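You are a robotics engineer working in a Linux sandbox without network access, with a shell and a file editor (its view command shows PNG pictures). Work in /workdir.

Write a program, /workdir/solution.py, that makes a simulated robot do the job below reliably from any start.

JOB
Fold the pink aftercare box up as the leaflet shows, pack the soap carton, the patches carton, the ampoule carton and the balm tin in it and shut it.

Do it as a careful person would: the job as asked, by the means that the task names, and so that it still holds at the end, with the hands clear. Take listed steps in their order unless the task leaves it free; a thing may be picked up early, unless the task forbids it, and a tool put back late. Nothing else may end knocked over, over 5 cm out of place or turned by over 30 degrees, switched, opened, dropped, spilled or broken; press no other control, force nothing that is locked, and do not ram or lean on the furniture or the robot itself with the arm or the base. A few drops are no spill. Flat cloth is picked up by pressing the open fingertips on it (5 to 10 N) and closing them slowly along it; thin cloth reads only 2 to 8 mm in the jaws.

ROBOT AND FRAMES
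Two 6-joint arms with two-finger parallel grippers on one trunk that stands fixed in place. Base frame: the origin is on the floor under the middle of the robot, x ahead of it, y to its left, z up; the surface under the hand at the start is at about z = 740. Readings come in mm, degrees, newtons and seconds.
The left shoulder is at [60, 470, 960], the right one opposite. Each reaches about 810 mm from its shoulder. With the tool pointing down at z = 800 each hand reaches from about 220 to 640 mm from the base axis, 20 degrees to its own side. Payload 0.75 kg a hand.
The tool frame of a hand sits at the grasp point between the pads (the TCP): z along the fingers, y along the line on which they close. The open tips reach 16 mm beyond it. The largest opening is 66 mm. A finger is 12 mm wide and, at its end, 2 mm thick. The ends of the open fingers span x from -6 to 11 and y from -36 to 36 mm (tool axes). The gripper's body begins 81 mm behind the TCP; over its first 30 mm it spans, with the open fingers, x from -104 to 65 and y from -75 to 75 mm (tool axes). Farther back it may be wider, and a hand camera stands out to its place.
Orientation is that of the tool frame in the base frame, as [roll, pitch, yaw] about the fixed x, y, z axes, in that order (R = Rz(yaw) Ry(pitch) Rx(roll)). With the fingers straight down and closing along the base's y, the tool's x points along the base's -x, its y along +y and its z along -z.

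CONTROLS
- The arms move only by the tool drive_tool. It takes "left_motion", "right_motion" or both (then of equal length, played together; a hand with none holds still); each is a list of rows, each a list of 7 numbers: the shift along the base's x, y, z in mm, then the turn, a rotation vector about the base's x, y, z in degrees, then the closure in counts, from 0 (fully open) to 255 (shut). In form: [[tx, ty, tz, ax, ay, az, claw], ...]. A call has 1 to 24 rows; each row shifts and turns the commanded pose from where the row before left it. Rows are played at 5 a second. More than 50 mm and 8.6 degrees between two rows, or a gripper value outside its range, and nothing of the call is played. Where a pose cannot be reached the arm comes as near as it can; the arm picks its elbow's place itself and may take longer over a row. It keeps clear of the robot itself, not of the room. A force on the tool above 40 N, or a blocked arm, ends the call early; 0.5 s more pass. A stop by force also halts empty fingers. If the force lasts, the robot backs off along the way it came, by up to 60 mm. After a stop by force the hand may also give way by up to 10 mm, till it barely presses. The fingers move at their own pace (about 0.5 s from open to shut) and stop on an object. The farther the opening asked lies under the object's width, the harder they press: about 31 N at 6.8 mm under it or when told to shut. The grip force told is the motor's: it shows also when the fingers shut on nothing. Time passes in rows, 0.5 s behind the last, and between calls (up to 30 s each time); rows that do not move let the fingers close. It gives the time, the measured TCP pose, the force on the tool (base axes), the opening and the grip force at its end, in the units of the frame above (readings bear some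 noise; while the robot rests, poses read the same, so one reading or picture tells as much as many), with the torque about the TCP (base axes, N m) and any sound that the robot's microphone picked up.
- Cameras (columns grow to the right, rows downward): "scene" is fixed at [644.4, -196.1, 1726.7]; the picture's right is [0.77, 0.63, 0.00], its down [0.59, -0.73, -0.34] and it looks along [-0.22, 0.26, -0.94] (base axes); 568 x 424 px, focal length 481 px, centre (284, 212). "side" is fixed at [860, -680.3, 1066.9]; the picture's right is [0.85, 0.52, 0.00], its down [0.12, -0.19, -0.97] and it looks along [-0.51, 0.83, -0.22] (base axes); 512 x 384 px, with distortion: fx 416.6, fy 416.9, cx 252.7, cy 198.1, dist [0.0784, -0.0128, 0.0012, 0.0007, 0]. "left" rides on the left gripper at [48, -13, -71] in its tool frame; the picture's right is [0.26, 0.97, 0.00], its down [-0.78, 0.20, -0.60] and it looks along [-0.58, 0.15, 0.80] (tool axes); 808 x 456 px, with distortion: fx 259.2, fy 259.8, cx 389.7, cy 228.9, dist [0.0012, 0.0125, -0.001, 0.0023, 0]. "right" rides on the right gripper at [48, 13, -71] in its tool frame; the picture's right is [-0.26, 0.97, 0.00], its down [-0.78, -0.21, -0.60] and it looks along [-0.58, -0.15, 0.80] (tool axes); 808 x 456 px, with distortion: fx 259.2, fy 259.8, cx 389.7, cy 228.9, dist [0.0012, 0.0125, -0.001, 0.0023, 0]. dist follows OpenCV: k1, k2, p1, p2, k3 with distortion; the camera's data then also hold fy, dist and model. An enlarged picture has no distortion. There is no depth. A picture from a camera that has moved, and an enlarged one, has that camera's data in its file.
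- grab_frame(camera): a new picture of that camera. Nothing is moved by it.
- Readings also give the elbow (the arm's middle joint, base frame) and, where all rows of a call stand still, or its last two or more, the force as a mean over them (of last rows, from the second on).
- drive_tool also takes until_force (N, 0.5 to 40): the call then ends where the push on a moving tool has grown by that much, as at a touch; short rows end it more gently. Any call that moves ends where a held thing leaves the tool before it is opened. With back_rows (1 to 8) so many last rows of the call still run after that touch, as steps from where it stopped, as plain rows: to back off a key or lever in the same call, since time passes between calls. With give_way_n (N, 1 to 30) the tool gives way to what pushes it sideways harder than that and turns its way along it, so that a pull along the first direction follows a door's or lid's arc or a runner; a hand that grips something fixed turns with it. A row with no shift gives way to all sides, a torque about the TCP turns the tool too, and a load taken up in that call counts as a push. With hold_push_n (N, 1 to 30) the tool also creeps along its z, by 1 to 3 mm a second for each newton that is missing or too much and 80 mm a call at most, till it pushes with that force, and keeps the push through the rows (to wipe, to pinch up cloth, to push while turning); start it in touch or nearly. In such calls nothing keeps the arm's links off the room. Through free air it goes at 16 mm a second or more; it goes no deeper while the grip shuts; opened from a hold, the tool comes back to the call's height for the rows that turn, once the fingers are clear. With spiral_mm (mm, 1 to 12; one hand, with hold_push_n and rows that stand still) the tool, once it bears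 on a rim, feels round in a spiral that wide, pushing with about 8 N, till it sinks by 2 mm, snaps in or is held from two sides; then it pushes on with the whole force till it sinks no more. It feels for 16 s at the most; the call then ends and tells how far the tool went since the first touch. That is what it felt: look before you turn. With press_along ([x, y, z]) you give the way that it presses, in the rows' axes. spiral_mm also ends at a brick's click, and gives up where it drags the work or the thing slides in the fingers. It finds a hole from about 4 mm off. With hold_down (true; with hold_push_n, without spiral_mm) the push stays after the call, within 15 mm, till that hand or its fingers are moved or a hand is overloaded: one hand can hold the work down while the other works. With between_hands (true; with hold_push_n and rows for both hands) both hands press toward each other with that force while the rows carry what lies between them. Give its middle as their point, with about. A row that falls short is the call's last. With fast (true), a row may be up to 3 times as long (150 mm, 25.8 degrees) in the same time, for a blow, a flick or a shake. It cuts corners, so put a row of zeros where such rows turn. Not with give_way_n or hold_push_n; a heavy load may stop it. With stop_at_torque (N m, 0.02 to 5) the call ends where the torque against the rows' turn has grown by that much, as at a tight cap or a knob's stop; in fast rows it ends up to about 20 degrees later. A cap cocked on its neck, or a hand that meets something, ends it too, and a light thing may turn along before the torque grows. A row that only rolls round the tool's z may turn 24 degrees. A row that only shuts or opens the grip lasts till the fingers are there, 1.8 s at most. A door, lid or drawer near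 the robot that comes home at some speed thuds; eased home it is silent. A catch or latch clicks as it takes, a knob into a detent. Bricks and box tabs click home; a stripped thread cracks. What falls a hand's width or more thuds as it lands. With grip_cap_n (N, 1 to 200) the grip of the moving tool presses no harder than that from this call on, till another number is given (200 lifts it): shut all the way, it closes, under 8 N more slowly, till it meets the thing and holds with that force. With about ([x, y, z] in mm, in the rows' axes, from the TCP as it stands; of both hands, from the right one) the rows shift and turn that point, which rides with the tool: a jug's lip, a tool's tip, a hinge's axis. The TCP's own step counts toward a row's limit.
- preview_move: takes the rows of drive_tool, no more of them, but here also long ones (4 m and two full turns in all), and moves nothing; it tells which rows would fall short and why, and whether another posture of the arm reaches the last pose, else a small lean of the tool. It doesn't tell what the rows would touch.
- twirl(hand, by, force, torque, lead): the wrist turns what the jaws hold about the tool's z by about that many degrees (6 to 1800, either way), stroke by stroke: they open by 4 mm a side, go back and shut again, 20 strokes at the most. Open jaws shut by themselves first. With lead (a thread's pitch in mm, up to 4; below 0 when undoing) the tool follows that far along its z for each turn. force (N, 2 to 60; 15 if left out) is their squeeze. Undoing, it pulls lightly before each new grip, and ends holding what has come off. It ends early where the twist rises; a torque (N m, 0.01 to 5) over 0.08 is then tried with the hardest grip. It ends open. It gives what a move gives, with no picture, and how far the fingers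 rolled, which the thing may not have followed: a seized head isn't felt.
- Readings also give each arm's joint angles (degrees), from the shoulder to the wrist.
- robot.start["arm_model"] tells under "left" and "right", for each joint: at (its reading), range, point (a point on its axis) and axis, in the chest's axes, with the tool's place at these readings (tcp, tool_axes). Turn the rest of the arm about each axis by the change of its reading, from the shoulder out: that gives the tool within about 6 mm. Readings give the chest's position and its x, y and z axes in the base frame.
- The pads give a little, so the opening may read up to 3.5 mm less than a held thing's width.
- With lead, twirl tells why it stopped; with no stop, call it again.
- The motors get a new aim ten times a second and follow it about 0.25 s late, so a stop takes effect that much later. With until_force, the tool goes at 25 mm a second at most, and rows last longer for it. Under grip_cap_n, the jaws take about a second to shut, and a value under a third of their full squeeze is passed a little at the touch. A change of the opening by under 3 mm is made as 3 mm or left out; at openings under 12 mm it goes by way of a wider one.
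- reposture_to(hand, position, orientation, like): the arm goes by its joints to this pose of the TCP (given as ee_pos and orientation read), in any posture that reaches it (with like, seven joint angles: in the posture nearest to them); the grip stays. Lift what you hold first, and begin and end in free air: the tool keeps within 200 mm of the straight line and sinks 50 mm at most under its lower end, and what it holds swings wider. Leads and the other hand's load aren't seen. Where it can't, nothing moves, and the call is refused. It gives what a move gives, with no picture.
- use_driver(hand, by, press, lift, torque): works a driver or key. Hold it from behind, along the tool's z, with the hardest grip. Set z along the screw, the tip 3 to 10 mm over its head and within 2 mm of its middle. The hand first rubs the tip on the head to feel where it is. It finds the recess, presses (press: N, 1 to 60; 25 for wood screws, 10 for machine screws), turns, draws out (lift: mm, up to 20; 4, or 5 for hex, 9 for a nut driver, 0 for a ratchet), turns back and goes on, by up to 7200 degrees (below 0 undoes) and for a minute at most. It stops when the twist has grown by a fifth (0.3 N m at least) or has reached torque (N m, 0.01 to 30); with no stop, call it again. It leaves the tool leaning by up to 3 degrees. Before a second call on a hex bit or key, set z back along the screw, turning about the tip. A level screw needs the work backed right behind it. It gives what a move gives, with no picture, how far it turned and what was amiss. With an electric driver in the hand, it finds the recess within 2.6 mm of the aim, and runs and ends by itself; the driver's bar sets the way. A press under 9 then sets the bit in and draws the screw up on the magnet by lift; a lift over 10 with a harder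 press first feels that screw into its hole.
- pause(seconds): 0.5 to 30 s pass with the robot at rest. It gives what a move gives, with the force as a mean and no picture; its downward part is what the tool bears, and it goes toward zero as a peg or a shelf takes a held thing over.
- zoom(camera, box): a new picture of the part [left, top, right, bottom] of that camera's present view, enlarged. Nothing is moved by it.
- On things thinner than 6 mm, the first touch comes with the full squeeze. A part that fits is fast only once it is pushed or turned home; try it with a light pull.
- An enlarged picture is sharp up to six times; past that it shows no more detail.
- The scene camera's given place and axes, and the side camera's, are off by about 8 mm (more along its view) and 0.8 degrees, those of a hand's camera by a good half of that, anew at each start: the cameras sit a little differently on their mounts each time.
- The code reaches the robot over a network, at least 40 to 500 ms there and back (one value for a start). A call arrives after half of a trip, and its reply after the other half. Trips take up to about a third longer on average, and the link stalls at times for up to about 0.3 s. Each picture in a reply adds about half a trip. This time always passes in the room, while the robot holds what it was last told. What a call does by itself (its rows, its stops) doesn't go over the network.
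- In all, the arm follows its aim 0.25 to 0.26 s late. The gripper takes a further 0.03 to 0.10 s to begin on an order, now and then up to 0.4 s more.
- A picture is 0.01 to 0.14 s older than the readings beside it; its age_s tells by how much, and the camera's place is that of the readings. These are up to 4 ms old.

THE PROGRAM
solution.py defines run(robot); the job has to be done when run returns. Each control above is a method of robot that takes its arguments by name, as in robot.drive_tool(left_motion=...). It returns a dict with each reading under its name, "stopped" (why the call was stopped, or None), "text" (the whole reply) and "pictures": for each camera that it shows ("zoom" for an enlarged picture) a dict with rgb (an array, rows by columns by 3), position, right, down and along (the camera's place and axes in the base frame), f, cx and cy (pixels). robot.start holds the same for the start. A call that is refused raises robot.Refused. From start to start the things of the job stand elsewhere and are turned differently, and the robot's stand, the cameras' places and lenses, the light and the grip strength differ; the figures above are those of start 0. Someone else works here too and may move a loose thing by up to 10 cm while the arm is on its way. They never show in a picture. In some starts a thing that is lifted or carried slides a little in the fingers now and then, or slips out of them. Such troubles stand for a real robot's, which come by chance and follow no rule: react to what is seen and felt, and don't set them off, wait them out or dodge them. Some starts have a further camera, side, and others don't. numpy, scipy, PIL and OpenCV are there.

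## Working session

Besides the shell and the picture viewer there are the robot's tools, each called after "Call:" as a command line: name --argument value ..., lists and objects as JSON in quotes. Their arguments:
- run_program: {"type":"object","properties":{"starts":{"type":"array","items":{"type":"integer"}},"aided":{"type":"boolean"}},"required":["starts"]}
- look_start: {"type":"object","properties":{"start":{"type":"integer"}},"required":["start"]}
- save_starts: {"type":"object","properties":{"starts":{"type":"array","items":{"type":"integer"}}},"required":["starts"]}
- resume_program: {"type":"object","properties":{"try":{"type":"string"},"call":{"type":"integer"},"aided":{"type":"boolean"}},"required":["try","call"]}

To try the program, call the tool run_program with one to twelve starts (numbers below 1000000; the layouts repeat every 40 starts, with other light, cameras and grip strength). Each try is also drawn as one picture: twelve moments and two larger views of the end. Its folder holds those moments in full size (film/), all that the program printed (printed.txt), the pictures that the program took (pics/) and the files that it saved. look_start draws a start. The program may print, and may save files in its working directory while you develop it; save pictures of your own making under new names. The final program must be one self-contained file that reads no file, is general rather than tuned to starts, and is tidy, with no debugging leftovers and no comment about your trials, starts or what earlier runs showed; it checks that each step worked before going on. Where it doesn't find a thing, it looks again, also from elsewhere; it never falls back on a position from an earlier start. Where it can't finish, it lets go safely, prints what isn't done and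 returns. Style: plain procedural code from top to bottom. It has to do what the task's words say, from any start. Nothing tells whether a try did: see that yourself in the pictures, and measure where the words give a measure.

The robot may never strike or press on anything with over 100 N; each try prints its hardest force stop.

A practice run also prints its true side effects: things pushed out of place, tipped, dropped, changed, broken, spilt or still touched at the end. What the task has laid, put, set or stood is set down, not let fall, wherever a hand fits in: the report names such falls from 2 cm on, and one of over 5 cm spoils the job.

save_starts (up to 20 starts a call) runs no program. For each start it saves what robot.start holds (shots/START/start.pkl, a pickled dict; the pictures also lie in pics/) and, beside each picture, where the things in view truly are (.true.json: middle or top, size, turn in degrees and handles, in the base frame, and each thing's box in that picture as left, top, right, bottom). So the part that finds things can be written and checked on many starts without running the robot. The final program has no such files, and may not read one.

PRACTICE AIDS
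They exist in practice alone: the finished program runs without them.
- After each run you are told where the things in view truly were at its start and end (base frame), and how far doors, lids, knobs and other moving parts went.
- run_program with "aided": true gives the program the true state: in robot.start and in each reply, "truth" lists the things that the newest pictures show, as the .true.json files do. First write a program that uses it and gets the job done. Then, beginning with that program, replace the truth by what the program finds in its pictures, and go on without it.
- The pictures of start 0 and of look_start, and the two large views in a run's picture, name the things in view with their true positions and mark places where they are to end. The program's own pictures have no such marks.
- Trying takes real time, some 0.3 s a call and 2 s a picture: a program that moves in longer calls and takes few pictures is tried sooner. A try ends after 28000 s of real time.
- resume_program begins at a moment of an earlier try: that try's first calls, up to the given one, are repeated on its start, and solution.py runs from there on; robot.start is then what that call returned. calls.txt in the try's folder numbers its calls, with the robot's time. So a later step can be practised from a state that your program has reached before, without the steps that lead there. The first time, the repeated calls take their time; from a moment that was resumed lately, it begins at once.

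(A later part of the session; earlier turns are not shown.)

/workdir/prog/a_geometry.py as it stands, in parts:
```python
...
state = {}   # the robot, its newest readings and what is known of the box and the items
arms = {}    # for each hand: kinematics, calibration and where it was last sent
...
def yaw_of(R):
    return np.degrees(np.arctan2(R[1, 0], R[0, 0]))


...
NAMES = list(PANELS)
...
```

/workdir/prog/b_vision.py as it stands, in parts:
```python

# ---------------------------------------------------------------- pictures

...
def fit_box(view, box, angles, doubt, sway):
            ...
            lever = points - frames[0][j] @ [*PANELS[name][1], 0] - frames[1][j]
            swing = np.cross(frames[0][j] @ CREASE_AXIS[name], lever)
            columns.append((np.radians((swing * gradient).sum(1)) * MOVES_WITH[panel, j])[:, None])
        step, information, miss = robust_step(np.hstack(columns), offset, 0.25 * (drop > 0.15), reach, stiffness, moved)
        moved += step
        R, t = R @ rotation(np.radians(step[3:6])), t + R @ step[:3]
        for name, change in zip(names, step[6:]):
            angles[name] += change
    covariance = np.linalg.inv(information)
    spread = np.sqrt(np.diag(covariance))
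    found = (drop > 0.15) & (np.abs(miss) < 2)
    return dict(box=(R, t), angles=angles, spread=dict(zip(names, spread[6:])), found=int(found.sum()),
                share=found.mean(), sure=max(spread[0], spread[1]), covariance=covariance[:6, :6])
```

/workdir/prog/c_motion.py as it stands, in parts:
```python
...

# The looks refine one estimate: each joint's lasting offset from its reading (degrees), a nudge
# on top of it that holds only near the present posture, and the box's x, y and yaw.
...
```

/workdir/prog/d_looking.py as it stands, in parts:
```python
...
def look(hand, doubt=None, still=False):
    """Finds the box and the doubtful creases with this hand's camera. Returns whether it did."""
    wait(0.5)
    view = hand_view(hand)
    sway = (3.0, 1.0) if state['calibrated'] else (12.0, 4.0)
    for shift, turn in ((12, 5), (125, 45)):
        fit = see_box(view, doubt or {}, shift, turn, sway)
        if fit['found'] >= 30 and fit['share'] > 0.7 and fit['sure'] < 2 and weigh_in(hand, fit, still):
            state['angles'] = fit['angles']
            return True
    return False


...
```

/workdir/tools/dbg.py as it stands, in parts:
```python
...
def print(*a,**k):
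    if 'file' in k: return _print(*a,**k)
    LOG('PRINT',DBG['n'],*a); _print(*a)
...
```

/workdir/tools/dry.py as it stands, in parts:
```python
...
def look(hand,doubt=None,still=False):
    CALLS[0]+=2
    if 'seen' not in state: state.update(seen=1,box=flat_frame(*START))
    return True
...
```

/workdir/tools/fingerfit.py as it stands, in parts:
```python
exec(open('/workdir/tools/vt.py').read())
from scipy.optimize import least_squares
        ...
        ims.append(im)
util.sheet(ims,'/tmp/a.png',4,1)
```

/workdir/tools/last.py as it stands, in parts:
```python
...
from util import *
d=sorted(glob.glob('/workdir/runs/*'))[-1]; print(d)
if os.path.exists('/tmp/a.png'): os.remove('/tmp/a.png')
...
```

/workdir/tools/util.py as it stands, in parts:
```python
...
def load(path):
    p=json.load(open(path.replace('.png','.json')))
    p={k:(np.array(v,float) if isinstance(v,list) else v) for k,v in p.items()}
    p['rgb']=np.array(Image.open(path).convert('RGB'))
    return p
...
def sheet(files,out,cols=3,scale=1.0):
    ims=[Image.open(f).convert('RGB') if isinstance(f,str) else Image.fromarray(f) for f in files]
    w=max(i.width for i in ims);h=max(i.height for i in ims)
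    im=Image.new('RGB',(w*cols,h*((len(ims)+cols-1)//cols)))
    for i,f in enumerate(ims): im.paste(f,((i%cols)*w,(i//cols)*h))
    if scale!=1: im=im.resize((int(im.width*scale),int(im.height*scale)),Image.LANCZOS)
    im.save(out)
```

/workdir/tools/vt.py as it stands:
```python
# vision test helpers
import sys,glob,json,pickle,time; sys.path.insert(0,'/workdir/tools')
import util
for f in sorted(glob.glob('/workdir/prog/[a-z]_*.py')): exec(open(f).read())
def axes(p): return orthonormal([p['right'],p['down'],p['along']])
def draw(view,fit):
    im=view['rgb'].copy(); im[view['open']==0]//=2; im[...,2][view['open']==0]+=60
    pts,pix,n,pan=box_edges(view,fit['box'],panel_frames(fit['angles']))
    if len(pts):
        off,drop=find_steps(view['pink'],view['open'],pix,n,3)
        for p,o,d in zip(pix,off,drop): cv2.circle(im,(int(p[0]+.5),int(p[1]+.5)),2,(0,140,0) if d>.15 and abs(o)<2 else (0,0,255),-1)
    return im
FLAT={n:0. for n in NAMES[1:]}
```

Call:
run_program --starts '[5,3,6,0]' --aided true

```text
start 5: the program ran to its end; ended at 382 s after 234 calls; force stops 0; side effects: none; picture: runs/055_start5/film.png
truly, at the start (base frame, mm): pink aftercare box middle [338.0, 89.0, 741.0], turned -21.0 degrees; soap carton middle [477.0, -87.0, 758.0], turned -48.0 degrees; pink aftercare box inside top [339.0, 91.0, 743.0], turned -21.0 degrees; patches carton middle [626.0, -88.0, 757.0], turned -48.0 degrees; ampoule carton middle [559.0, -13.0, 757.0], turned -48.0 degrees; balm tin middle [544.0, -161.0, 757.0], turned -48.0 degrees; pink aftercare box back wall middle [371.0, 176.0, 741.0], turned to -0.0 degrees (shut 90.0, open 0.0); pink aftercare box front wall middle [306.0, 3.0, 741.0], turned to -0.0 degrees (shut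 90.0, open 0.0); pink aftercare box left side middle [233.0, 129.0, 741.0], turned to -0.0 degrees (shut 90.0, open 0.0); pink aftercare box right side middle [443.0, 50.0, 741.0], turned to -0.0 degrees (shut 90.0, open 0.0); pink aftercare box left back ear middle [266.0, 215.0, 741.0], turned to 0.0 degrees (shut 90.0, open 0.0); pink aftercare box wall top middle [295.0, -24.0, 741.0], turned to -0.0 degrees (shut 90.0, open 0.0); pink aftercare box right back ear middle [475.0, 136.0, 741.0], turned to 0.0 degrees (shut 90.0, open 0.0); pink aftercare box left front ear middle [201.0, 42.0, 741.0], turned to -0.0 degrees (shut 90.0, open 0.0); pink aftercare box right front ear middle [410.0, -37.0, 741.0], turned to -0.0 degrees (shut 90.0, open 0.0); pink aftercare box inner wall middle [285.0, -51.0, 741.0], turned to -0.0 degrees (shut 90.0, open 0.0)
truly, at the end (base frame, mm): pink aftercare box middle [378.0, 163.0, 742.0], turned -31.0 degrees; soap carton middle [477.0, -87.0, 758.0], turned -48.0 degrees; pink aftercare box inside top [379.0, 165.0, 743.0], turned -31.0 degrees; patches carton middle [626.0, -88.0, 757.0], turned -48.0 degrees; ampoule carton middle [559.0, -13.0, 757.0], turned -48.0 degrees; balm tin middle [544.0, -161.0, 757.0], turned -48.0 degrees; pink aftercare box left back ear middle [346.0, 288.0, 767.0], turned to -0.3 degrees (shut 90.0, open 0.0); pink aftercare box left side middle [300.0, 209.0, 767.0], turned to 81.4 degrees (shut 90.0, open 0.0); pink aftercare box back wall middle [425.0, 243.0, 742.0], turned to 0.0 degrees (shut 90.0, open 0.0); pink aftercare box left front ear middle [253.0, 129.0, 767.0], turned to -0.3 degrees (shut 90.0, open 0.0); pink aftercare box lid middle [469.0, 317.0, 742.0], turned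 to -0.0 degrees (shut 90.0, open 0.0); pink aftercare box left lid wing middle [383.0, 371.0, 742.0], turned to 1.2 degrees (shut 90.0, open 0.0); pink aftercare box front wall middle [331.0, 84.0, 742.0], turned to 0.0 degrees (shut 90.0, open 0.0); pink aftercare box right back ear middle [521.0, 185.0, 742.0], turned to 0.0 degrees (shut 90.0, open 0.0); pink aftercare box right side middle [474.0, 106.0, 742.0], turned to 0.4 degrees (shut 90.0, open 0.0); pink aftercare box wall top middle [316.0, 59.0, 742.0], turned to 0.2 degrees (shut 90.0, open 0.0)
truly, parts that move: pink aftercare box back wall turns from 90 (shut) to 0 (open) degrees: -0 at the start, -0 to 0.1 on the way, 0 at the end; pink aftercare box front wall turns from 90 (shut) to 0 (open) degrees: -0 at the start, -0 to 0.4 on the way, 0 at the end; pink aftercare box left side turns from 90 (shut) to 0 (open) degrees: -0 at the start, -0 to 137.9 on the way, 81.4 at the end; pink aftercare box right side turns from 90 (shut) to 0 (open) degrees: -0 at the start, -0 to 0.4 on the way, 0.4 at the end; pink aftercare box left back ear turns from 90 (shut) to 0 (open) degrees: 0 at the start, -6.9 to 0 on the way, -0.3 at the end; pink aftercare box wall top turns from 90 (shut) to 0 (open) degrees: -0 at the start, -0 to 0.3 on the way, 0.2 at the end; pink aftercare box right back ear turns from 90 (shut) to 0 (open) degrees: 0 at the start, 0 to 0 on the way, 0 at the end; pink aftercare box left front ear turns from 90 (shut) to 0 (open) degrees: -0 at the start, -6.9 to 0.8 on the way, -0.3 at the end
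Could not fold the left side up: the box is not to be seen from near
Could not fold the left side up: the box is not to be seen from near
Could not fold the left side up: the box is not to be seen from near

start 3: the program ran to its end; ended at 308 s after 177 calls; force stops 0; side effects: none; picture: runs/055_start3/film.png
truly, at the start (base frame, mm): pink aftercare box middle [300.0, 139.0, 741.0], turned -65.0 degrees; soap carton middle [444.0, -77.0, 758.0], turned -57.0 degrees; pink aftercare box inside top [301.0, 140.0, 743.0], turned -65.0 degrees; patches carton middle [591.0, -102.0, 757.0], turned -57.0 degrees; ampoule carton middle [537.0, -18.0, 757.0], turned -57.0 degrees; balm tin middle [498.0, -161.0, 757.0], turned -57.0 degrees; pink aftercare box back wall middle [384.0, 178.0, 741.0], turned to -0.0 degrees (shut 90.0, open 0.0); pink aftercare box right side middle [346.0, 37.0, 741.0], turned to -0.0 degrees (shut 90.0, open 0.0); pink aftercare box right back ear middle [430.0, 76.0, 741.0], turned to 0.0 degrees (shut 90.0, open 0.0); pink aftercare box front wall middle [216.0, 101.0, 741.0], turned to -0.0 degrees (shut 90.0, open 0.0); pink aftercare box right front ear middle [262.0, -1.0, 741.0], turned to -0.0 degrees (shut 90.0, open 0.0); pink aftercare box wall top middle [189.0, 89.0, 741.0], turned to -0.0 degrees (shut 90.0, open 0.0); pink aftercare box left side middle [253.0, 241.0, 741.0], turned to -0.0 degrees (shut 90.0, open 0.0); pink aftercare box lid middle [463.0, 214.0, 741.0], turned to -0.0 degrees (shut 90.0, open 0.0); pink aftercare box left back ear middle [336.0, 279.0, 741.0], turned to 0.0 degrees (shut 90.0, open 0.0); pink aftercare box right lid wing middle [507.0, 123.0, 741.0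], turned to 0.0 degrees (shut 90.0, open 0.0)
truly, at the end (base frame, mm): pink aftercare box middle [368.0, 159.0, 742.0], turned -37.0 degrees; soap carton middle [444.0, -77.0, 758.0], turned -57.0 degrees; pink aftercare box inside top [369.0, 161.0, 743.0], turned -37.0 degrees; patches carton middle [591.0, -102.0, 757.0], turned -57.0 degrees; ampoule carton middle [537.0, -18.0, 757.0], turned -57.0 degrees; balm tin middle [498.0, -161.0, 757.0], turned -57.0 degrees; pink aftercare box left side middle [280.0, 225.0, 753.0], turned to 26.2 degrees (shut 90.0, open 0.0); pink aftercare box left back ear middle [335.0, 298.0, 753.0], turned to -0.0 degrees (shut 90.0, open 0.0); pink aftercare box back wall middle [423.0, 233.0, 742.0], turned to -0.4 degrees (shut 90.0, open 0.0); pink aftercare box left front ear middle [225.0, 150.0, 753.0], turned to -0.0 degrees (shut 90.0, open 0.0); pink aftercare box lid middle [475.0, 303.0, 742.0], turned to 0.3 degrees (shut 90.0, open 0.0); pink aftercare box front wall middle [313.0, 85.0, 742.0], turned to 0.1 degrees (shut 90.0, open 0.0); pink aftercare box left lid wing middle [396.0, 366.0, 742.0], turned to 1.3 degrees (shut 90.0, open 0.0); pink aftercare box right side middle [458.0, 92.0, 742.0], turned to 0.2 degrees (shut 90.0, open 0.0); pink aftercare box right back ear middle [513.0, 166.0, 742.0], turned to -0.3 degrees (shut 90.0, open 0.0); pink aftercare box wall top middle [296.0, 62.0, 742.0], turned to 0.2 degrees (shut 90.0, open 0.0)
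truly, parts that move: pink aftercare box back wall turns from 90 (shut) to 0 (open) degrees: -0 at the start, -0.4 to -0 on the way, -0.4 at the end; pink aftercare box right side turns from 90 (shut) to 0 (open) degrees: -0 at the start, -0 to 0.2 on the way, 0.2 at the end; pink aftercare box right back ear turns from 90 (shut) to 0 (open) degrees: 0 at the start, -0.3 to 0 on the way, -0.3 at the end; pink aftercare box front wall turns from 90 (shut) to 0 (open) degrees: -0 at the start, -0 to 0.1 on the way, 0.1 at the end; pink aftercare box right front ear turns from 90 (shut) to 0 (open) degrees: -0 at the start, -0 to -0 on the way, 0 at the end; pink aftercare box wall top turns from 90 (shut) to 0 (open) degrees: -0 at the start, -0 to 0.2 on the way, 0.2 at the end; pink aftercare box left side turns from 90 (shut) to 0 (open) degrees: -0 at the start, -0 to 52.6 on the way, 26.2 at the end; pink aftercare box lid turns from 90 (shut) to 0 (open) degrees: -0 at the start, -0 to 0.3 on the way, 0.3 at the end
Could not fold the left side up: the box is not to be seen from near
Could not fold the left side up: the box is not to be seen from near
Could not fold the left side up: the box is not to be seen from near

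start 6: the program ran to its end; ended at 202 s after 116 calls; force stops 1, the hardest at 40 N; side effects: care box is still touched; picture: runs/055_start6/film.png
truly, at the start (base frame, mm): pink aftercare box middle [324.0, 99.0, 741.0], turned -21.0 degrees; soap carton middle [466.0, -103.0, 758.0], turned -33.0 degrees; pink aftercare box inside top [325.0, 100.0, 743.0], turned -21.0 degrees; patches carton middle [610.0, -66.0, 757.0], turned -33.0 degrees; ampoule carton middle [526.0, -11.0, 757.0], turned -33.0 degrees; balm tin middle [549.0, -158.0, 757.0], turned -33.0 degrees; pink aftercare box back wall middle [357.0, 185.0, 741.0], turned to -0.0 degrees (shut 90.0, open 0.0); pink aftercare box left side middle [219.0, 139.0, 741.0], turned to -0.0 degrees (shut 90.0, open 0.0); pink aftercare box right side middle [429.0, 58.0, 741.0], turned to -0.0 degrees (shut 90.0, open 0.0); pink aftercare box left back ear middle [252.0, 224.0, 741.0], turned to 0.0 degrees (shut 90.0, open 0.0); pink aftercare box front wall middle [291.0, 12.0, 741.0], turned to -0.0 degrees (shut 90.0, open 0.0); pink aftercare box right back ear middle [461.0, 144.0, 741.0], turned to 0.0 degrees (shut 90.0, open 0.0); pink aftercare box lid middle [388.0, 266.0, 741.0], turned to -0.0 degrees (shut 90.0, open 0.0); pink aftercare box right front ear middle [395.0, -28.0, 741.0], turned to -0.0 degrees (shut 90.0, open 0.0); pink aftercare box wall top middle [280.0, -14.0, 741.0], turned to -0.0 degrees (shut 90.0, open 0.0); pink aftercare box left front ear middle [186.0, 53.0, 741.0], turned to -0.0 degrees (shut 90.0, open 0.0)
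truly, at the end (base frame, mm): pink aftercare box middle [476.0, 357.0, 952.0], turned 52.0 degrees; soap carton middle [466.0, -103.0, 758.0], turned -33.0 degrees; pink aftercare box inside top [474.0, 359.0, 952.0], turned 52.0 degrees; patches carton middle [610.0, -66.0, 757.0], turned -33.0 degrees; ampoule carton middle [526.0, -11.0, 757.0], turned -33.0 degrees; balm tin middle [549.0, -158.0, 757.0], turned -33.0 degrees; pink aftercare box left side middle [416.0, 291.0, 887.0], turned to 21.2 degrees (shut 90.0, open 0.0); pink aftercare box left back ear middle [385.0, 364.0, 840.0], turned to 0.0 degrees (shut 90.0, open 0.0); pink aftercare box back wall middle [445.0, 431.0, 905.0], turned to -0.7 degrees (shut 90.0, open 0.0); pink aftercare box left front ear middle [448.0, 217.0, 933.0], turned to 0.0 degrees (shut 90.0, open 0.0); pink aftercare box front wall middle [507.0, 284.0, 999.0], turned to 0.0 degrees (shut 90.0, open 0.0); pink aftercare box left lid wing middle [368.0, 441.0, 794.0], turned to 0.8 degrees (shut 90.0, open 0.0); pink aftercare box lid middle [417.0, 500.0, 861.0], turned to -0.7 degrees (shut 90.0, open 0.0); pink aftercare box wall top middle [517.0, 261.0, 1013.0], turned to 0.2 degrees (shut 90.0, open 0.0); pink aftercare box right side middle [528.0, 426.0, 1024.0], turned to 0.0 degrees (shut 90.0, open 0.0); pink aftercare box inner wall middle [526.0, 239.0, 1028.0], turned to -0.0 degrees (shut 90.0, open 0.0)
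truly, parts that move: pink aftercare box back wall turns from 90 (shut) to 0 (open) degrees: -0 at the start, -2.5 to 0.4 on the way, -0.7 at the end; pink aftercare box left side turns from 90 (shut) to 0 (open) degrees: -0 at the start, -0 to 50 on the way, 21.2 at the end; pink aftercare box right side turns from 90 (shut) to 0 (open) degrees: -0 at the start, -0 to -0 on the way, 0 at the end; pink aftercare box left back ear turns from 90 (shut) to 0 (open) degrees: 0 at the start, 0 to 0 on the way, 0 at the end; pink aftercare box front wall turns from 90 (shut) to 0 (open) degrees: -0 at the start, -0 to 0.1 on the way, 0 at the end; pink aftercare box right back ear turns from 90 (shut) to 0 (open) degrees: 0 at the start, 0 to 0 on the way, 0 at the end; pink aftercare box lid turns from 90 (shut) to 0 (open) degrees: -0 at the start, -1.2 to 0.2 on the way, -0.7 at the end; pink aftercare box right front ear turns from 90 (shut) to 0 (open) degrees: -0 at the start, -0 to -0 on the way, 0 at the end
Could not fold the left side up: stopped in row 7 (left hand): the force on the tool passed its limit at 40 N (the readings are from after the stop); the commanded pose is now the measured one
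Could not fold the left side up: the box is not to be seen
Could not fold the left side up: the box is not to be seen

start 0: the program ran to its end; ended at 280 s after 167 calls; force stops 0; side effects: none; picture: runs/055_start0/film.png
truly, at the start (base frame, mm): pink aftercare box middle [360.0, 153.0, 741.0], turned -32.0 degrees; soap carton middle [454.0, -73.0, 758.0], turned -62.0 degrees; pink aftercare box inside top [361.0, 155.0, 743.0], turned -32.0 degrees; patches carton middle [599.0, -109.0, 757.0], turned -62.0 degrees; ampoule carton middle [551.0, -21.0, 757.0], turned -62.0 degrees; balm tin middle [502.0, -161.0, 757.0], turned -62.0 degrees; pink aftercare box inner wall middle [282.0, 26.0, 741.0], turned to -0.0 degrees (shut 90.0, open 0.0); pink aftercare box right front ear middle [407.0, 16.0, 741.0], turned to -0.0 degrees (shut 90.0, open 0.0); pink aftercare box wall top middle [297.0, 50.0, 741.0], turned to -0.0 degrees (shut 90.0, open 0.0); pink aftercare box front wall middle [312.0, 75.0, 741.0], turned to -0.0 degrees (shut 90.0, open 0.0); aftercare board middle [527.0, -91.0, 744.0], turned -62.0 degrees; pink aftercare box left front ear middle [216.0, 134.0, 741.0], turned to -0.0 degrees (shut 90.0, open 0.0); pink aftercare box left side middle [265.0, 212.0, 741.0], turned to -0.0 degrees (shut 90.0, open 0.0); pink aftercare box right side middle [456.0, 94.0, 741.0], turned to -0.0 degrees (shut 90.0, open 0.0); pink aftercare box left back ear middle [313.0, 290.0, 741.0], turned to 0.0 degrees (shut 90.0, open 0.0); pink aftercare box back wall middle [409.0, 232.0, 741.0], turned to -0.0 degrees (shut 90.0, open 0.0)
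truly, at the end (base frame, mm): pink aftercare box middle [385.0, 170.0, 742.0], turned -30.0 degrees; soap carton middle [454.0, -73.0, 758.0], turned -62.0 degrees; pink aftercare box inside top [386.0, 171.0, 743.0], turned -30.0 degrees; patches carton middle [599.0, -109.0, 757.0], turned -62.0 degrees; ampoule carton middle [551.0, -21.0, 757.0], turned -62.0 degrees; balm tin middle [502.0, -161.0, 757.0], turned -62.0 degrees; pink aftercare box left back ear middle [337.0, 304.0, 753.0], turned to -0.1 degrees (shut 90.0, open 0.0); pink aftercare box left side middle [291.0, 225.0, 753.0], turned to 26.7 degrees (shut 90.0, open 0.0); pink aftercare box back wall middle [432.0, 249.0, 742.0], turned to -0.6 degrees (shut 90.0, open 0.0); pink aftercare box lid middle [476.0, 324.0, 742.0], turned to 0.4 degrees (shut 90.0, open 0.0); pink aftercare box left front ear middle [244.0, 145.0, 753.0], turned to 0.7 degrees (shut 90.0, open 0.0); pink aftercare box left lid wing middle [390.0, 378.0, 742.0], turned to 1.3 degrees (shut 90.0, open 0.0); pink aftercare box front wall middle [338.0, 90.0, 742.0], turned to 0.2 degrees (shut 90.0, open 0.0); pink aftercare box right back ear middle [528.0, 192.0, 742.0], turned to -0.5 degrees (shut 90.0, open 0.0); pink aftercare box right side middle [482.0, 113.0, 742.0], turned to 0.3 degrees (shut 90.0, open 0.0); pink aftercare box wall top middle [324.0, 65.0, 742.0], turned to 0.2 degrees (shut 90.0, open 0.0)
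truly, parts that move: pink aftercare box inner wall turns from 90 (shut) to 0 (open) degrees: -0 at the start, -0.1 to -0 on the way, -0.1 at the end; pink aftercare box right front ear turns from 90 (shut) to 0 (open) degrees: -0 at the start, -0 to -0 on the way, 0 at the end; pink aftercare box wall top turns from 90 (shut) to 0 (open) degrees: -0 at the start, -0 to 0.2 on the way, 0.2 at the end; pink aftercare box front wall turns from 90 (shut) to 0 (open) degrees: -0 at the start, -0 to 0.2 on the way, 0.2 at the end; pink aftercare box left front ear turns from 90 (shut) to 0 (open) degrees: -0 at the start, -0 to 0.7 on the way, 0.7 at the end; pink aftercare box left side turns from 90 (shut) to 0 (open) degrees: -0 at the start, -0 to 52.9 on the way, 26.7 at the end; pink aftercare box right side turns from 90 (shut) to 0 (open) degrees: -0 at the start, -0 to 0.3 on the way, 0.3 at the end; pink aftercare box left back ear turns from 90 (shut) to 0 (open) degrees: 0 at the start, -0.1 to 0 on the way, -0.1 at the end
Could not fold the left side up: the box is not to be seen from near
Could not fold the left side up: the box is not to be seen from near
Could not fold the left side up: the box is not to be seen from near
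```

```bash
cd /workdir && head -42 runs/055_start5/log.txt | cut -c1-170; echo; sed -n '11,$p' runs/055_start6/log.txt | cut -c1-170 | head -16; grep -h -A3 catch_edge runs/055_start{0,3}/log.txt | cut -c1-150
cat > tools/show.py <<'EOF'
# show.py run_dir n1 n2 ... : replays looks offline with the present vision code -> /tmp/a.png
exec(open('/workdir/tools/vt.py').read())
SHORT={n:''.join(w[0] for w in n.split()) for n in NAMES[1:]}; SHORT.update(lid='lid',flap='fl')
def replay(d,rec):
    h=rec['hand']; pic=util.load(glob.glob(f"{d}/pics/{rec['n']:03d}_{h}.png")[0]); got={}
    class Rb:
        def grab_frame(s,camera): return {'pictures':{camera:pic}}
        def pause(s,seconds): return rec['readings']
    state.update(robot=Rb(),readings=rec['readings'],box=rec['box'],angles=dict(rec['angles']),estimate=rec['estimate'].copy(),covariance=rec['covariance'].copy(),calibrated=rec['calibrated'])
    arms[h]=dict(model=rec['model'],mount=rec['mount']); g=globals(); sb=g['see_box']
    def spy(view,*a): got['view']=view; got.setdefault('fits',[]).append(sb(view,*a)); return got['fits'][-1]
    g['see_box']=spy
    try: ok=look(h,rec['doubt'],rec['still'])
    finally: g['see_box']=sb
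    fit=got['fits'][-1 if ok else 0]; T=rec['truth']; b=T.get('box'); A=fit['angles']
    err=np.array([*(state['box'][1][:2]-b['centre'][:2]),yaw_of(state['box'][0])-b['yaw']]) if b and ok else np.zeros(3)
    line=f"{d[-11:]} {rec['n']} {h[0]} {'ok' if ok else 'FAIL'} {len(got['fits'])} {fit['found']}/{fit['share']:.2f}/{fit['sure']:.1f} err {err.round(1).tolist()} "+' '.join(f"{SHORT[k]}={A[k]:.0f}({T.get(k,np.nan):.0f})~{fit['spread'][k]:.1f}" for k in A if k in rec['doubt'] or abs(A[k]-T.get(k,A[k]))>5)
    return ok,got['view'],fit,err,line
if __name__=='__main__' and len(sys.argv)>1:
    ims=[]
    for a in sys.argv[1:]:
        if '_' in a: d='/workdir/runs/'+a; L={r['n']:r for r in pickle.load(open(d+'/looks.pkl','rb'))}; continue
        ok,v,fit,err,line=replay(d,L[int(a)]); print(line); ims.append(draw(v,fit))
    util.sheet(ims,'/tmp/a.png',2 if len(ims)<5 else 3,1.0 if len(ims)<5 else 0.66)
EOF
```

```text
STEP 0 find the blank call 2 t 4
  TEXT 3 ["left joints allow a turn about the tool's z of: [150.0, -190.0]"]
 look 7 calibrate l   258/0.99/0.6 [345.0, 86.0, -18.0] err [7.0, -3.0, 3.0] nudge 0.0 
  TEXT 8 ["left joints allow a turn about the tool's z of: [130.0, -210.0]"]
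 look 11 calibrate l   194/0.94/0.6 [342.0, 87.0, -20.0] err [4.0, -2.0, 1.0] nudge 0.1 
  TEXT 12 ["left joints allow a turn about the tool's z of: [50.0, -300.0]"]
 look 15 calibrate l   208/0.95/0.6 [341.0, 87.0, -20.0] err [3.0, -2.0, 1.0] nudge 0.3 
  TEXT 16 ["left joints allow a turn about the tool's z of: [180.0, -160.0]"]
  TEXT 17 ["left joints allow a turn about the tool's z of: [210.0, -130.0]"]
 look 20 calibrate l   204/0.95/0.6 [340.0, 87.0, -21.0] err [2.0, -2.0, 0.0] nudge 0.2 
  TEXT 21 ["left joints allow a turn about the tool's z of: [90.0, -250.0]"]
 look 24 calibrate l   219/0.97/0.5 [340.0, 87.0, -21.0] err [2.0, -2.0, 0.0] nudge 0.1 
  TEXT 25 ["left joints allow a turn about the tool's z of: [210.0, -130.0]"]
  TEXT 26 ["right joints allow a turn about the tool's z of: [200.0, -140.0]"]
  TEXT 27 ["right joints allow a turn about the tool's z of: [210.0, -130.0]"]
 look 31 calibrate r   239/0.97/0.5 [342.0, 89.0, -20.0] err [4.0, 0.0, 1.0] nudge 0.1 
  TEXT 32 ["right joints allow a turn about the tool's z of: [270.0, -70.0]"]
 look 35 calibrate r   315/0.88/0.8 [341.0, 89.0, -21.0] err [3.0, -0.0, 0.0] nudge 0.1 
  TEXT 36 ["right joints allow a turn about the tool's z of: [140.0, -200.0]"]
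 look 39 calibrate r   241/0.92/0.6 [341.0, 89.0, -21.0] err [3.0, -0.0, 0.0] nudge 0.2 
  TEXT 40 ["right joints allow a turn about the tool's z of: [200.0, -150.0]"]
 look 43 calibrate r   249/0.97/0.5 [341.0, 89.0, -21.0] err [3.0, 0.0, 0.0] nudge 0.1 
  TEXT 44 ["right joints allow a turn about the tool's z of: [140.0, -210.0]"]
  offsets [-0.1, 0.1, 0.1, 0.7, -0.9, -2.8, -0.4, 0.1, 0.1, 1.1, -1.2, 1.0]
STEP 1 fold the left side up call 44 t 76
  TEXT 45 ["left joints allow a turn about the tool's z of: [170.0, -170.0]"]
 look 47 slide_blank l   131/0.99/0.8 [339.0, 88.0, -21.0] err [1.0, -1.0, 0.0] nudge 0.2 
  TEXT 48 ["right joints allow a turn about the tool's z of: [170.0, -170.0]"]
  TEXT 49 ["left joints allow a turn about the tool's z of: [170.0, -170.0]", "right joints allow a turn about the tool's z of: [170.0, -170.0]"]
  TEXT 50 ["left joints allow a turn about the tool's z of: [170.0, -170.0]", "right joints allow a turn about the tool's z of: [170.0, -170.0]"]
  TEXT 51 ["left joints allow a turn about the tool's z of: [170.0, -170.0]", "right joints allow a turn about the tool's z of: [170.0, -170.0]"]
  TEXT 52 ["left joints allow a turn about the tool's z of: [170.0, -170.0]", "right joints allow a turn about the tool's z of: [170.0, -170.0]"]
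   slide_blank 52 ->  
  TEXT 53 ["left joints allow a turn about the tool's z of: [170.0, -170.0]"]
 look 55 arrange l   111/1.00/0.8 [378.0, 159.0, -30.0] err [-0.0, -1.0, 0.0] nudge 0.1 
  TEXT 56 ["right joints allow a turn about the tool's z of: [140.0, -210.0]"]
  TEXT 57 ["left joints allow a turn about the tool's z of: [100.0, -250.0]"]
 look 59 fold_flat l   157/1.00/1.3 [379.0, 161.0, -30.0] err [1.0, 1.0, 0.0] nudge 0.0 ls=-0(0)
  TEXT 60 ["left joints allow a turn about the tool's z of: [100.0, -250.0]"]
  TEXT 61 ["left joints allow a turn about the tool's z of: [100.0, -250.0]"]
  TEXT 62 ["left joints allow a turn about the tool's z of: [110.0, -240.0]"]
   level_tilt 62 left side 7 62.7 -> -3.7 

  TEXT 21 ["left joints allow a turn about the tool's z of: [80.0, -260.0]"]
 look 24 calibrate l   202/0.95/0.6 [322.0, 98.0, -21.0] err [-2.0, -1.0, -0.0] nudge 0.2 
  TEXT 25 ["left joints allow a turn about the tool's z of: [210.0, -140.0]"]
  TEXT 26 ["right joints allow a turn about the tool's z of: [200.0, -140.0]"]
  TEXT 27 ["right joints allow a turn about the tool's z of: [210.0, -130.0]"]
 look 31 calibrate r   248/0.97/0.4 [325.0, 100.0, -21.0] err [1.0, 1.0, -0.0] nudge 0.1 
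  TEXT 32 ["right joints allow a turn about the tool's z of: [270.0, -80.0]"]
 look 35 calibrate r   315/0.91/0.6 [327.0, 100.0, -21.0] err [3.0, 1.0, 0.0] nudge 0.2 
  TEXT 36 ["right joints allow a turn about the tool's z of: [140.0, -210.0]"]
 look 39 calibrate r   233/0.91/0.6 [327.0, 100.0, -21.0] err [3.0, 1.0, 0.0] nudge 0.2 
  TEXT 40 ["right joints allow a turn about the tool's z of: [190.0, -150.0]"]
 look 43 calibrate r   253/0.99/0.5 [327.0, 101.0, -21.0] err [3.0, 2.0, 0.0] nudge 0.1 
  TEXT 44 ["right joints allow a turn about the tool's z of: [130.0, -210.0]"]
  offsets [-0.0, -0.0, 0.3, -0.1, 0.1, 0.3, 1.6, 0.3, -0.4, -2.6, -2.5, -2.2]
STEP 1 fold the left side up call 44 t 75
  TEXT 45 ["left joints allow a turn about the tool's z of: [170.0, -170.0]"]
   ~ catch_edge 67 ls53 [376.0, 172.0, -32.0, 0.0]
  TEXT 68 ["left joints allow a turn about the tool's z of: [90.0, -250.0]"]
  TEXT 69 ["left joints allow a turn about the tool's z of: [90.0, -250.0]"]
   catch_edge 69 left side 7 ->  
  TEXT 70 ["left joints allow a turn about the tool's z of: [90.0, -250.0]"]
 look 72 fold_flat l FAILED wide 126/1.00/3.5 [375.0, 167.0, -32.0] err [-10.0, -3.0, -2.0] nudge 0.0 ls=26(27)
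  TEXT 73 ["left joints allow a turn about the tool's z of: [90.0, -250.0]"]
--
   ~ catch_edge 77 ls52 [359.0, 162.0, -38.0, 0.0]
  TEXT 78 ["left joints allow a turn about the tool's z of: [90.0, -250.0]"]
  TEXT 79 ["left joints allow a turn about the tool's z of: [90.0, -250.0]"]
   catch_edge 79 left side 7 ->  
  TEXT 80 ["left joints allow a turn about the tool's z of: [90.0, -250.0]"]
 look 82 fold_flat l FAILED wide 132/1.00/3.5 [367.0, 171.0, -36.0] err [-1.0, 12.0, 1.0] nudge 0.0 ls=26(26)
  TEXT 83 ["left joints allow a turn about the tool's z of: [90.0, -250.0]"]
```

```bash
cd /workdir && ls -la . prog tools src && wc -l prog/*.py src/*.py tools/*.py
```

```text
.:
total 112
drwxr-xr-x 11 agent agent  4096 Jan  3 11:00 .
drwxr-xr-x 22 root  root   4096 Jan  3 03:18 ..
drwxr-xr-x  2 agent agent  4096 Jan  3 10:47 exp
-rw-r--r--  1 agent agent    11 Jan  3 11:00 log.txt
drwxr-xr-x  2 agent agent  4096 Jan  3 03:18 pics
drwxr-xr-x  2 agent agent  4096 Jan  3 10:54 prog
drwxr-xr-x 66 agent agent  4096 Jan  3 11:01 runs
drwxr-xr-x 42 agent agent  4096 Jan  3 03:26 shots
-rw-r--r--  1 agent agent 56116 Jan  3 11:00 solution.py
drwxr-xr-x  2 agent agent  4096 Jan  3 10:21 src
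drwxr-xr-x  2 agent agent  4096 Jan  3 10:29 src_exp
drwxr-xr-x  3 agent agent  4096 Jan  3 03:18 start0
drwxr-xr-x  2 agent agent  4096 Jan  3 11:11 tools

prog:
total 72
drwxr-xr-x  2 agent agent  4096 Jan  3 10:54 .
drwxr-xr-x 11 agent agent  4096 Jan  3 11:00 ..
-rw-r--r--  1 agent agent  9860 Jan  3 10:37 a_geometry.py
-rw-r--r--  1 agent agent 11562 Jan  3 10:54 b_vision.py
-rw-r--r--  1 agent agent 10136 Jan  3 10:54 c_motion.py
-rw-r--r--  1 agent agent  8213 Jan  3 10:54 d_looking.py
-rw-r--r--  1 agent agent  9707 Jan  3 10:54 e_flat.py
-rw-r--r--  1 agent agent  1406 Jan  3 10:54 z_run.py

src:
total 44
drwxr-xr-x  2 agent agent  4096 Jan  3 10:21 .
drwxr-xr-x 11 agent agent  4096 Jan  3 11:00 ..
-rw-r--r--  1 agent agent  1762 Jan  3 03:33 kin0.py
-rw-r--r--  1 agent agent 24963 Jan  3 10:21 mot0.py
-rw-r--r--  1 agent agent  3477 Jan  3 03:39 vis0.py

tools:
total 52
drwxr-xr-x  2 agent agent 4096 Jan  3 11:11 .
drwxr-xr-x 11 agent agent 4096 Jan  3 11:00 ..
-rw-r--r--  1 agent agent  682 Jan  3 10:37 body.py
-rw-r--r--  1 agent agent  662 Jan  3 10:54 build.py
-rw-r--r--  1 agent agent 5231 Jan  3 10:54 dbg.py
-rw-r--r--  1 agent agent 3237 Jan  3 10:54 dry.py
-rw-r--r--  1 agent agent 3746 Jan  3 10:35 fingerfit.py
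-rw-r--r--  1 agent agent  738 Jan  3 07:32 last.py
-rw-r--r--  1 agent agent  510 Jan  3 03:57 mk.py
-rw-r--r--  1 agent agent 1881 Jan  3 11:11 show.py
-rw-r--r--  1 agent agent 1470 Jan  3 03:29 util.py
-rw-r--r--  1 agent agent  684 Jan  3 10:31 vt.py
  264 prog/a_geometry.py
  218 prog/b_vision.py
  221 prog/c_motion.py
  175 prog/d_looking.py
  203 prog/e_flat.py
   44 prog/z_run.py
   34 src/kin0.py
  338 src/mot0.py
   53 src/vis0.py
    8 tools/body.py
   11 tools/build.py
   76 tools/dbg.py
   51 tools/dry.py
   56 tools/fingerfit.py
   12 tools/last.py
    9 tools/mk.py
   24 tools/show.py
   28 tools/util.py
   13 tools/vt.py
 1838 total
```

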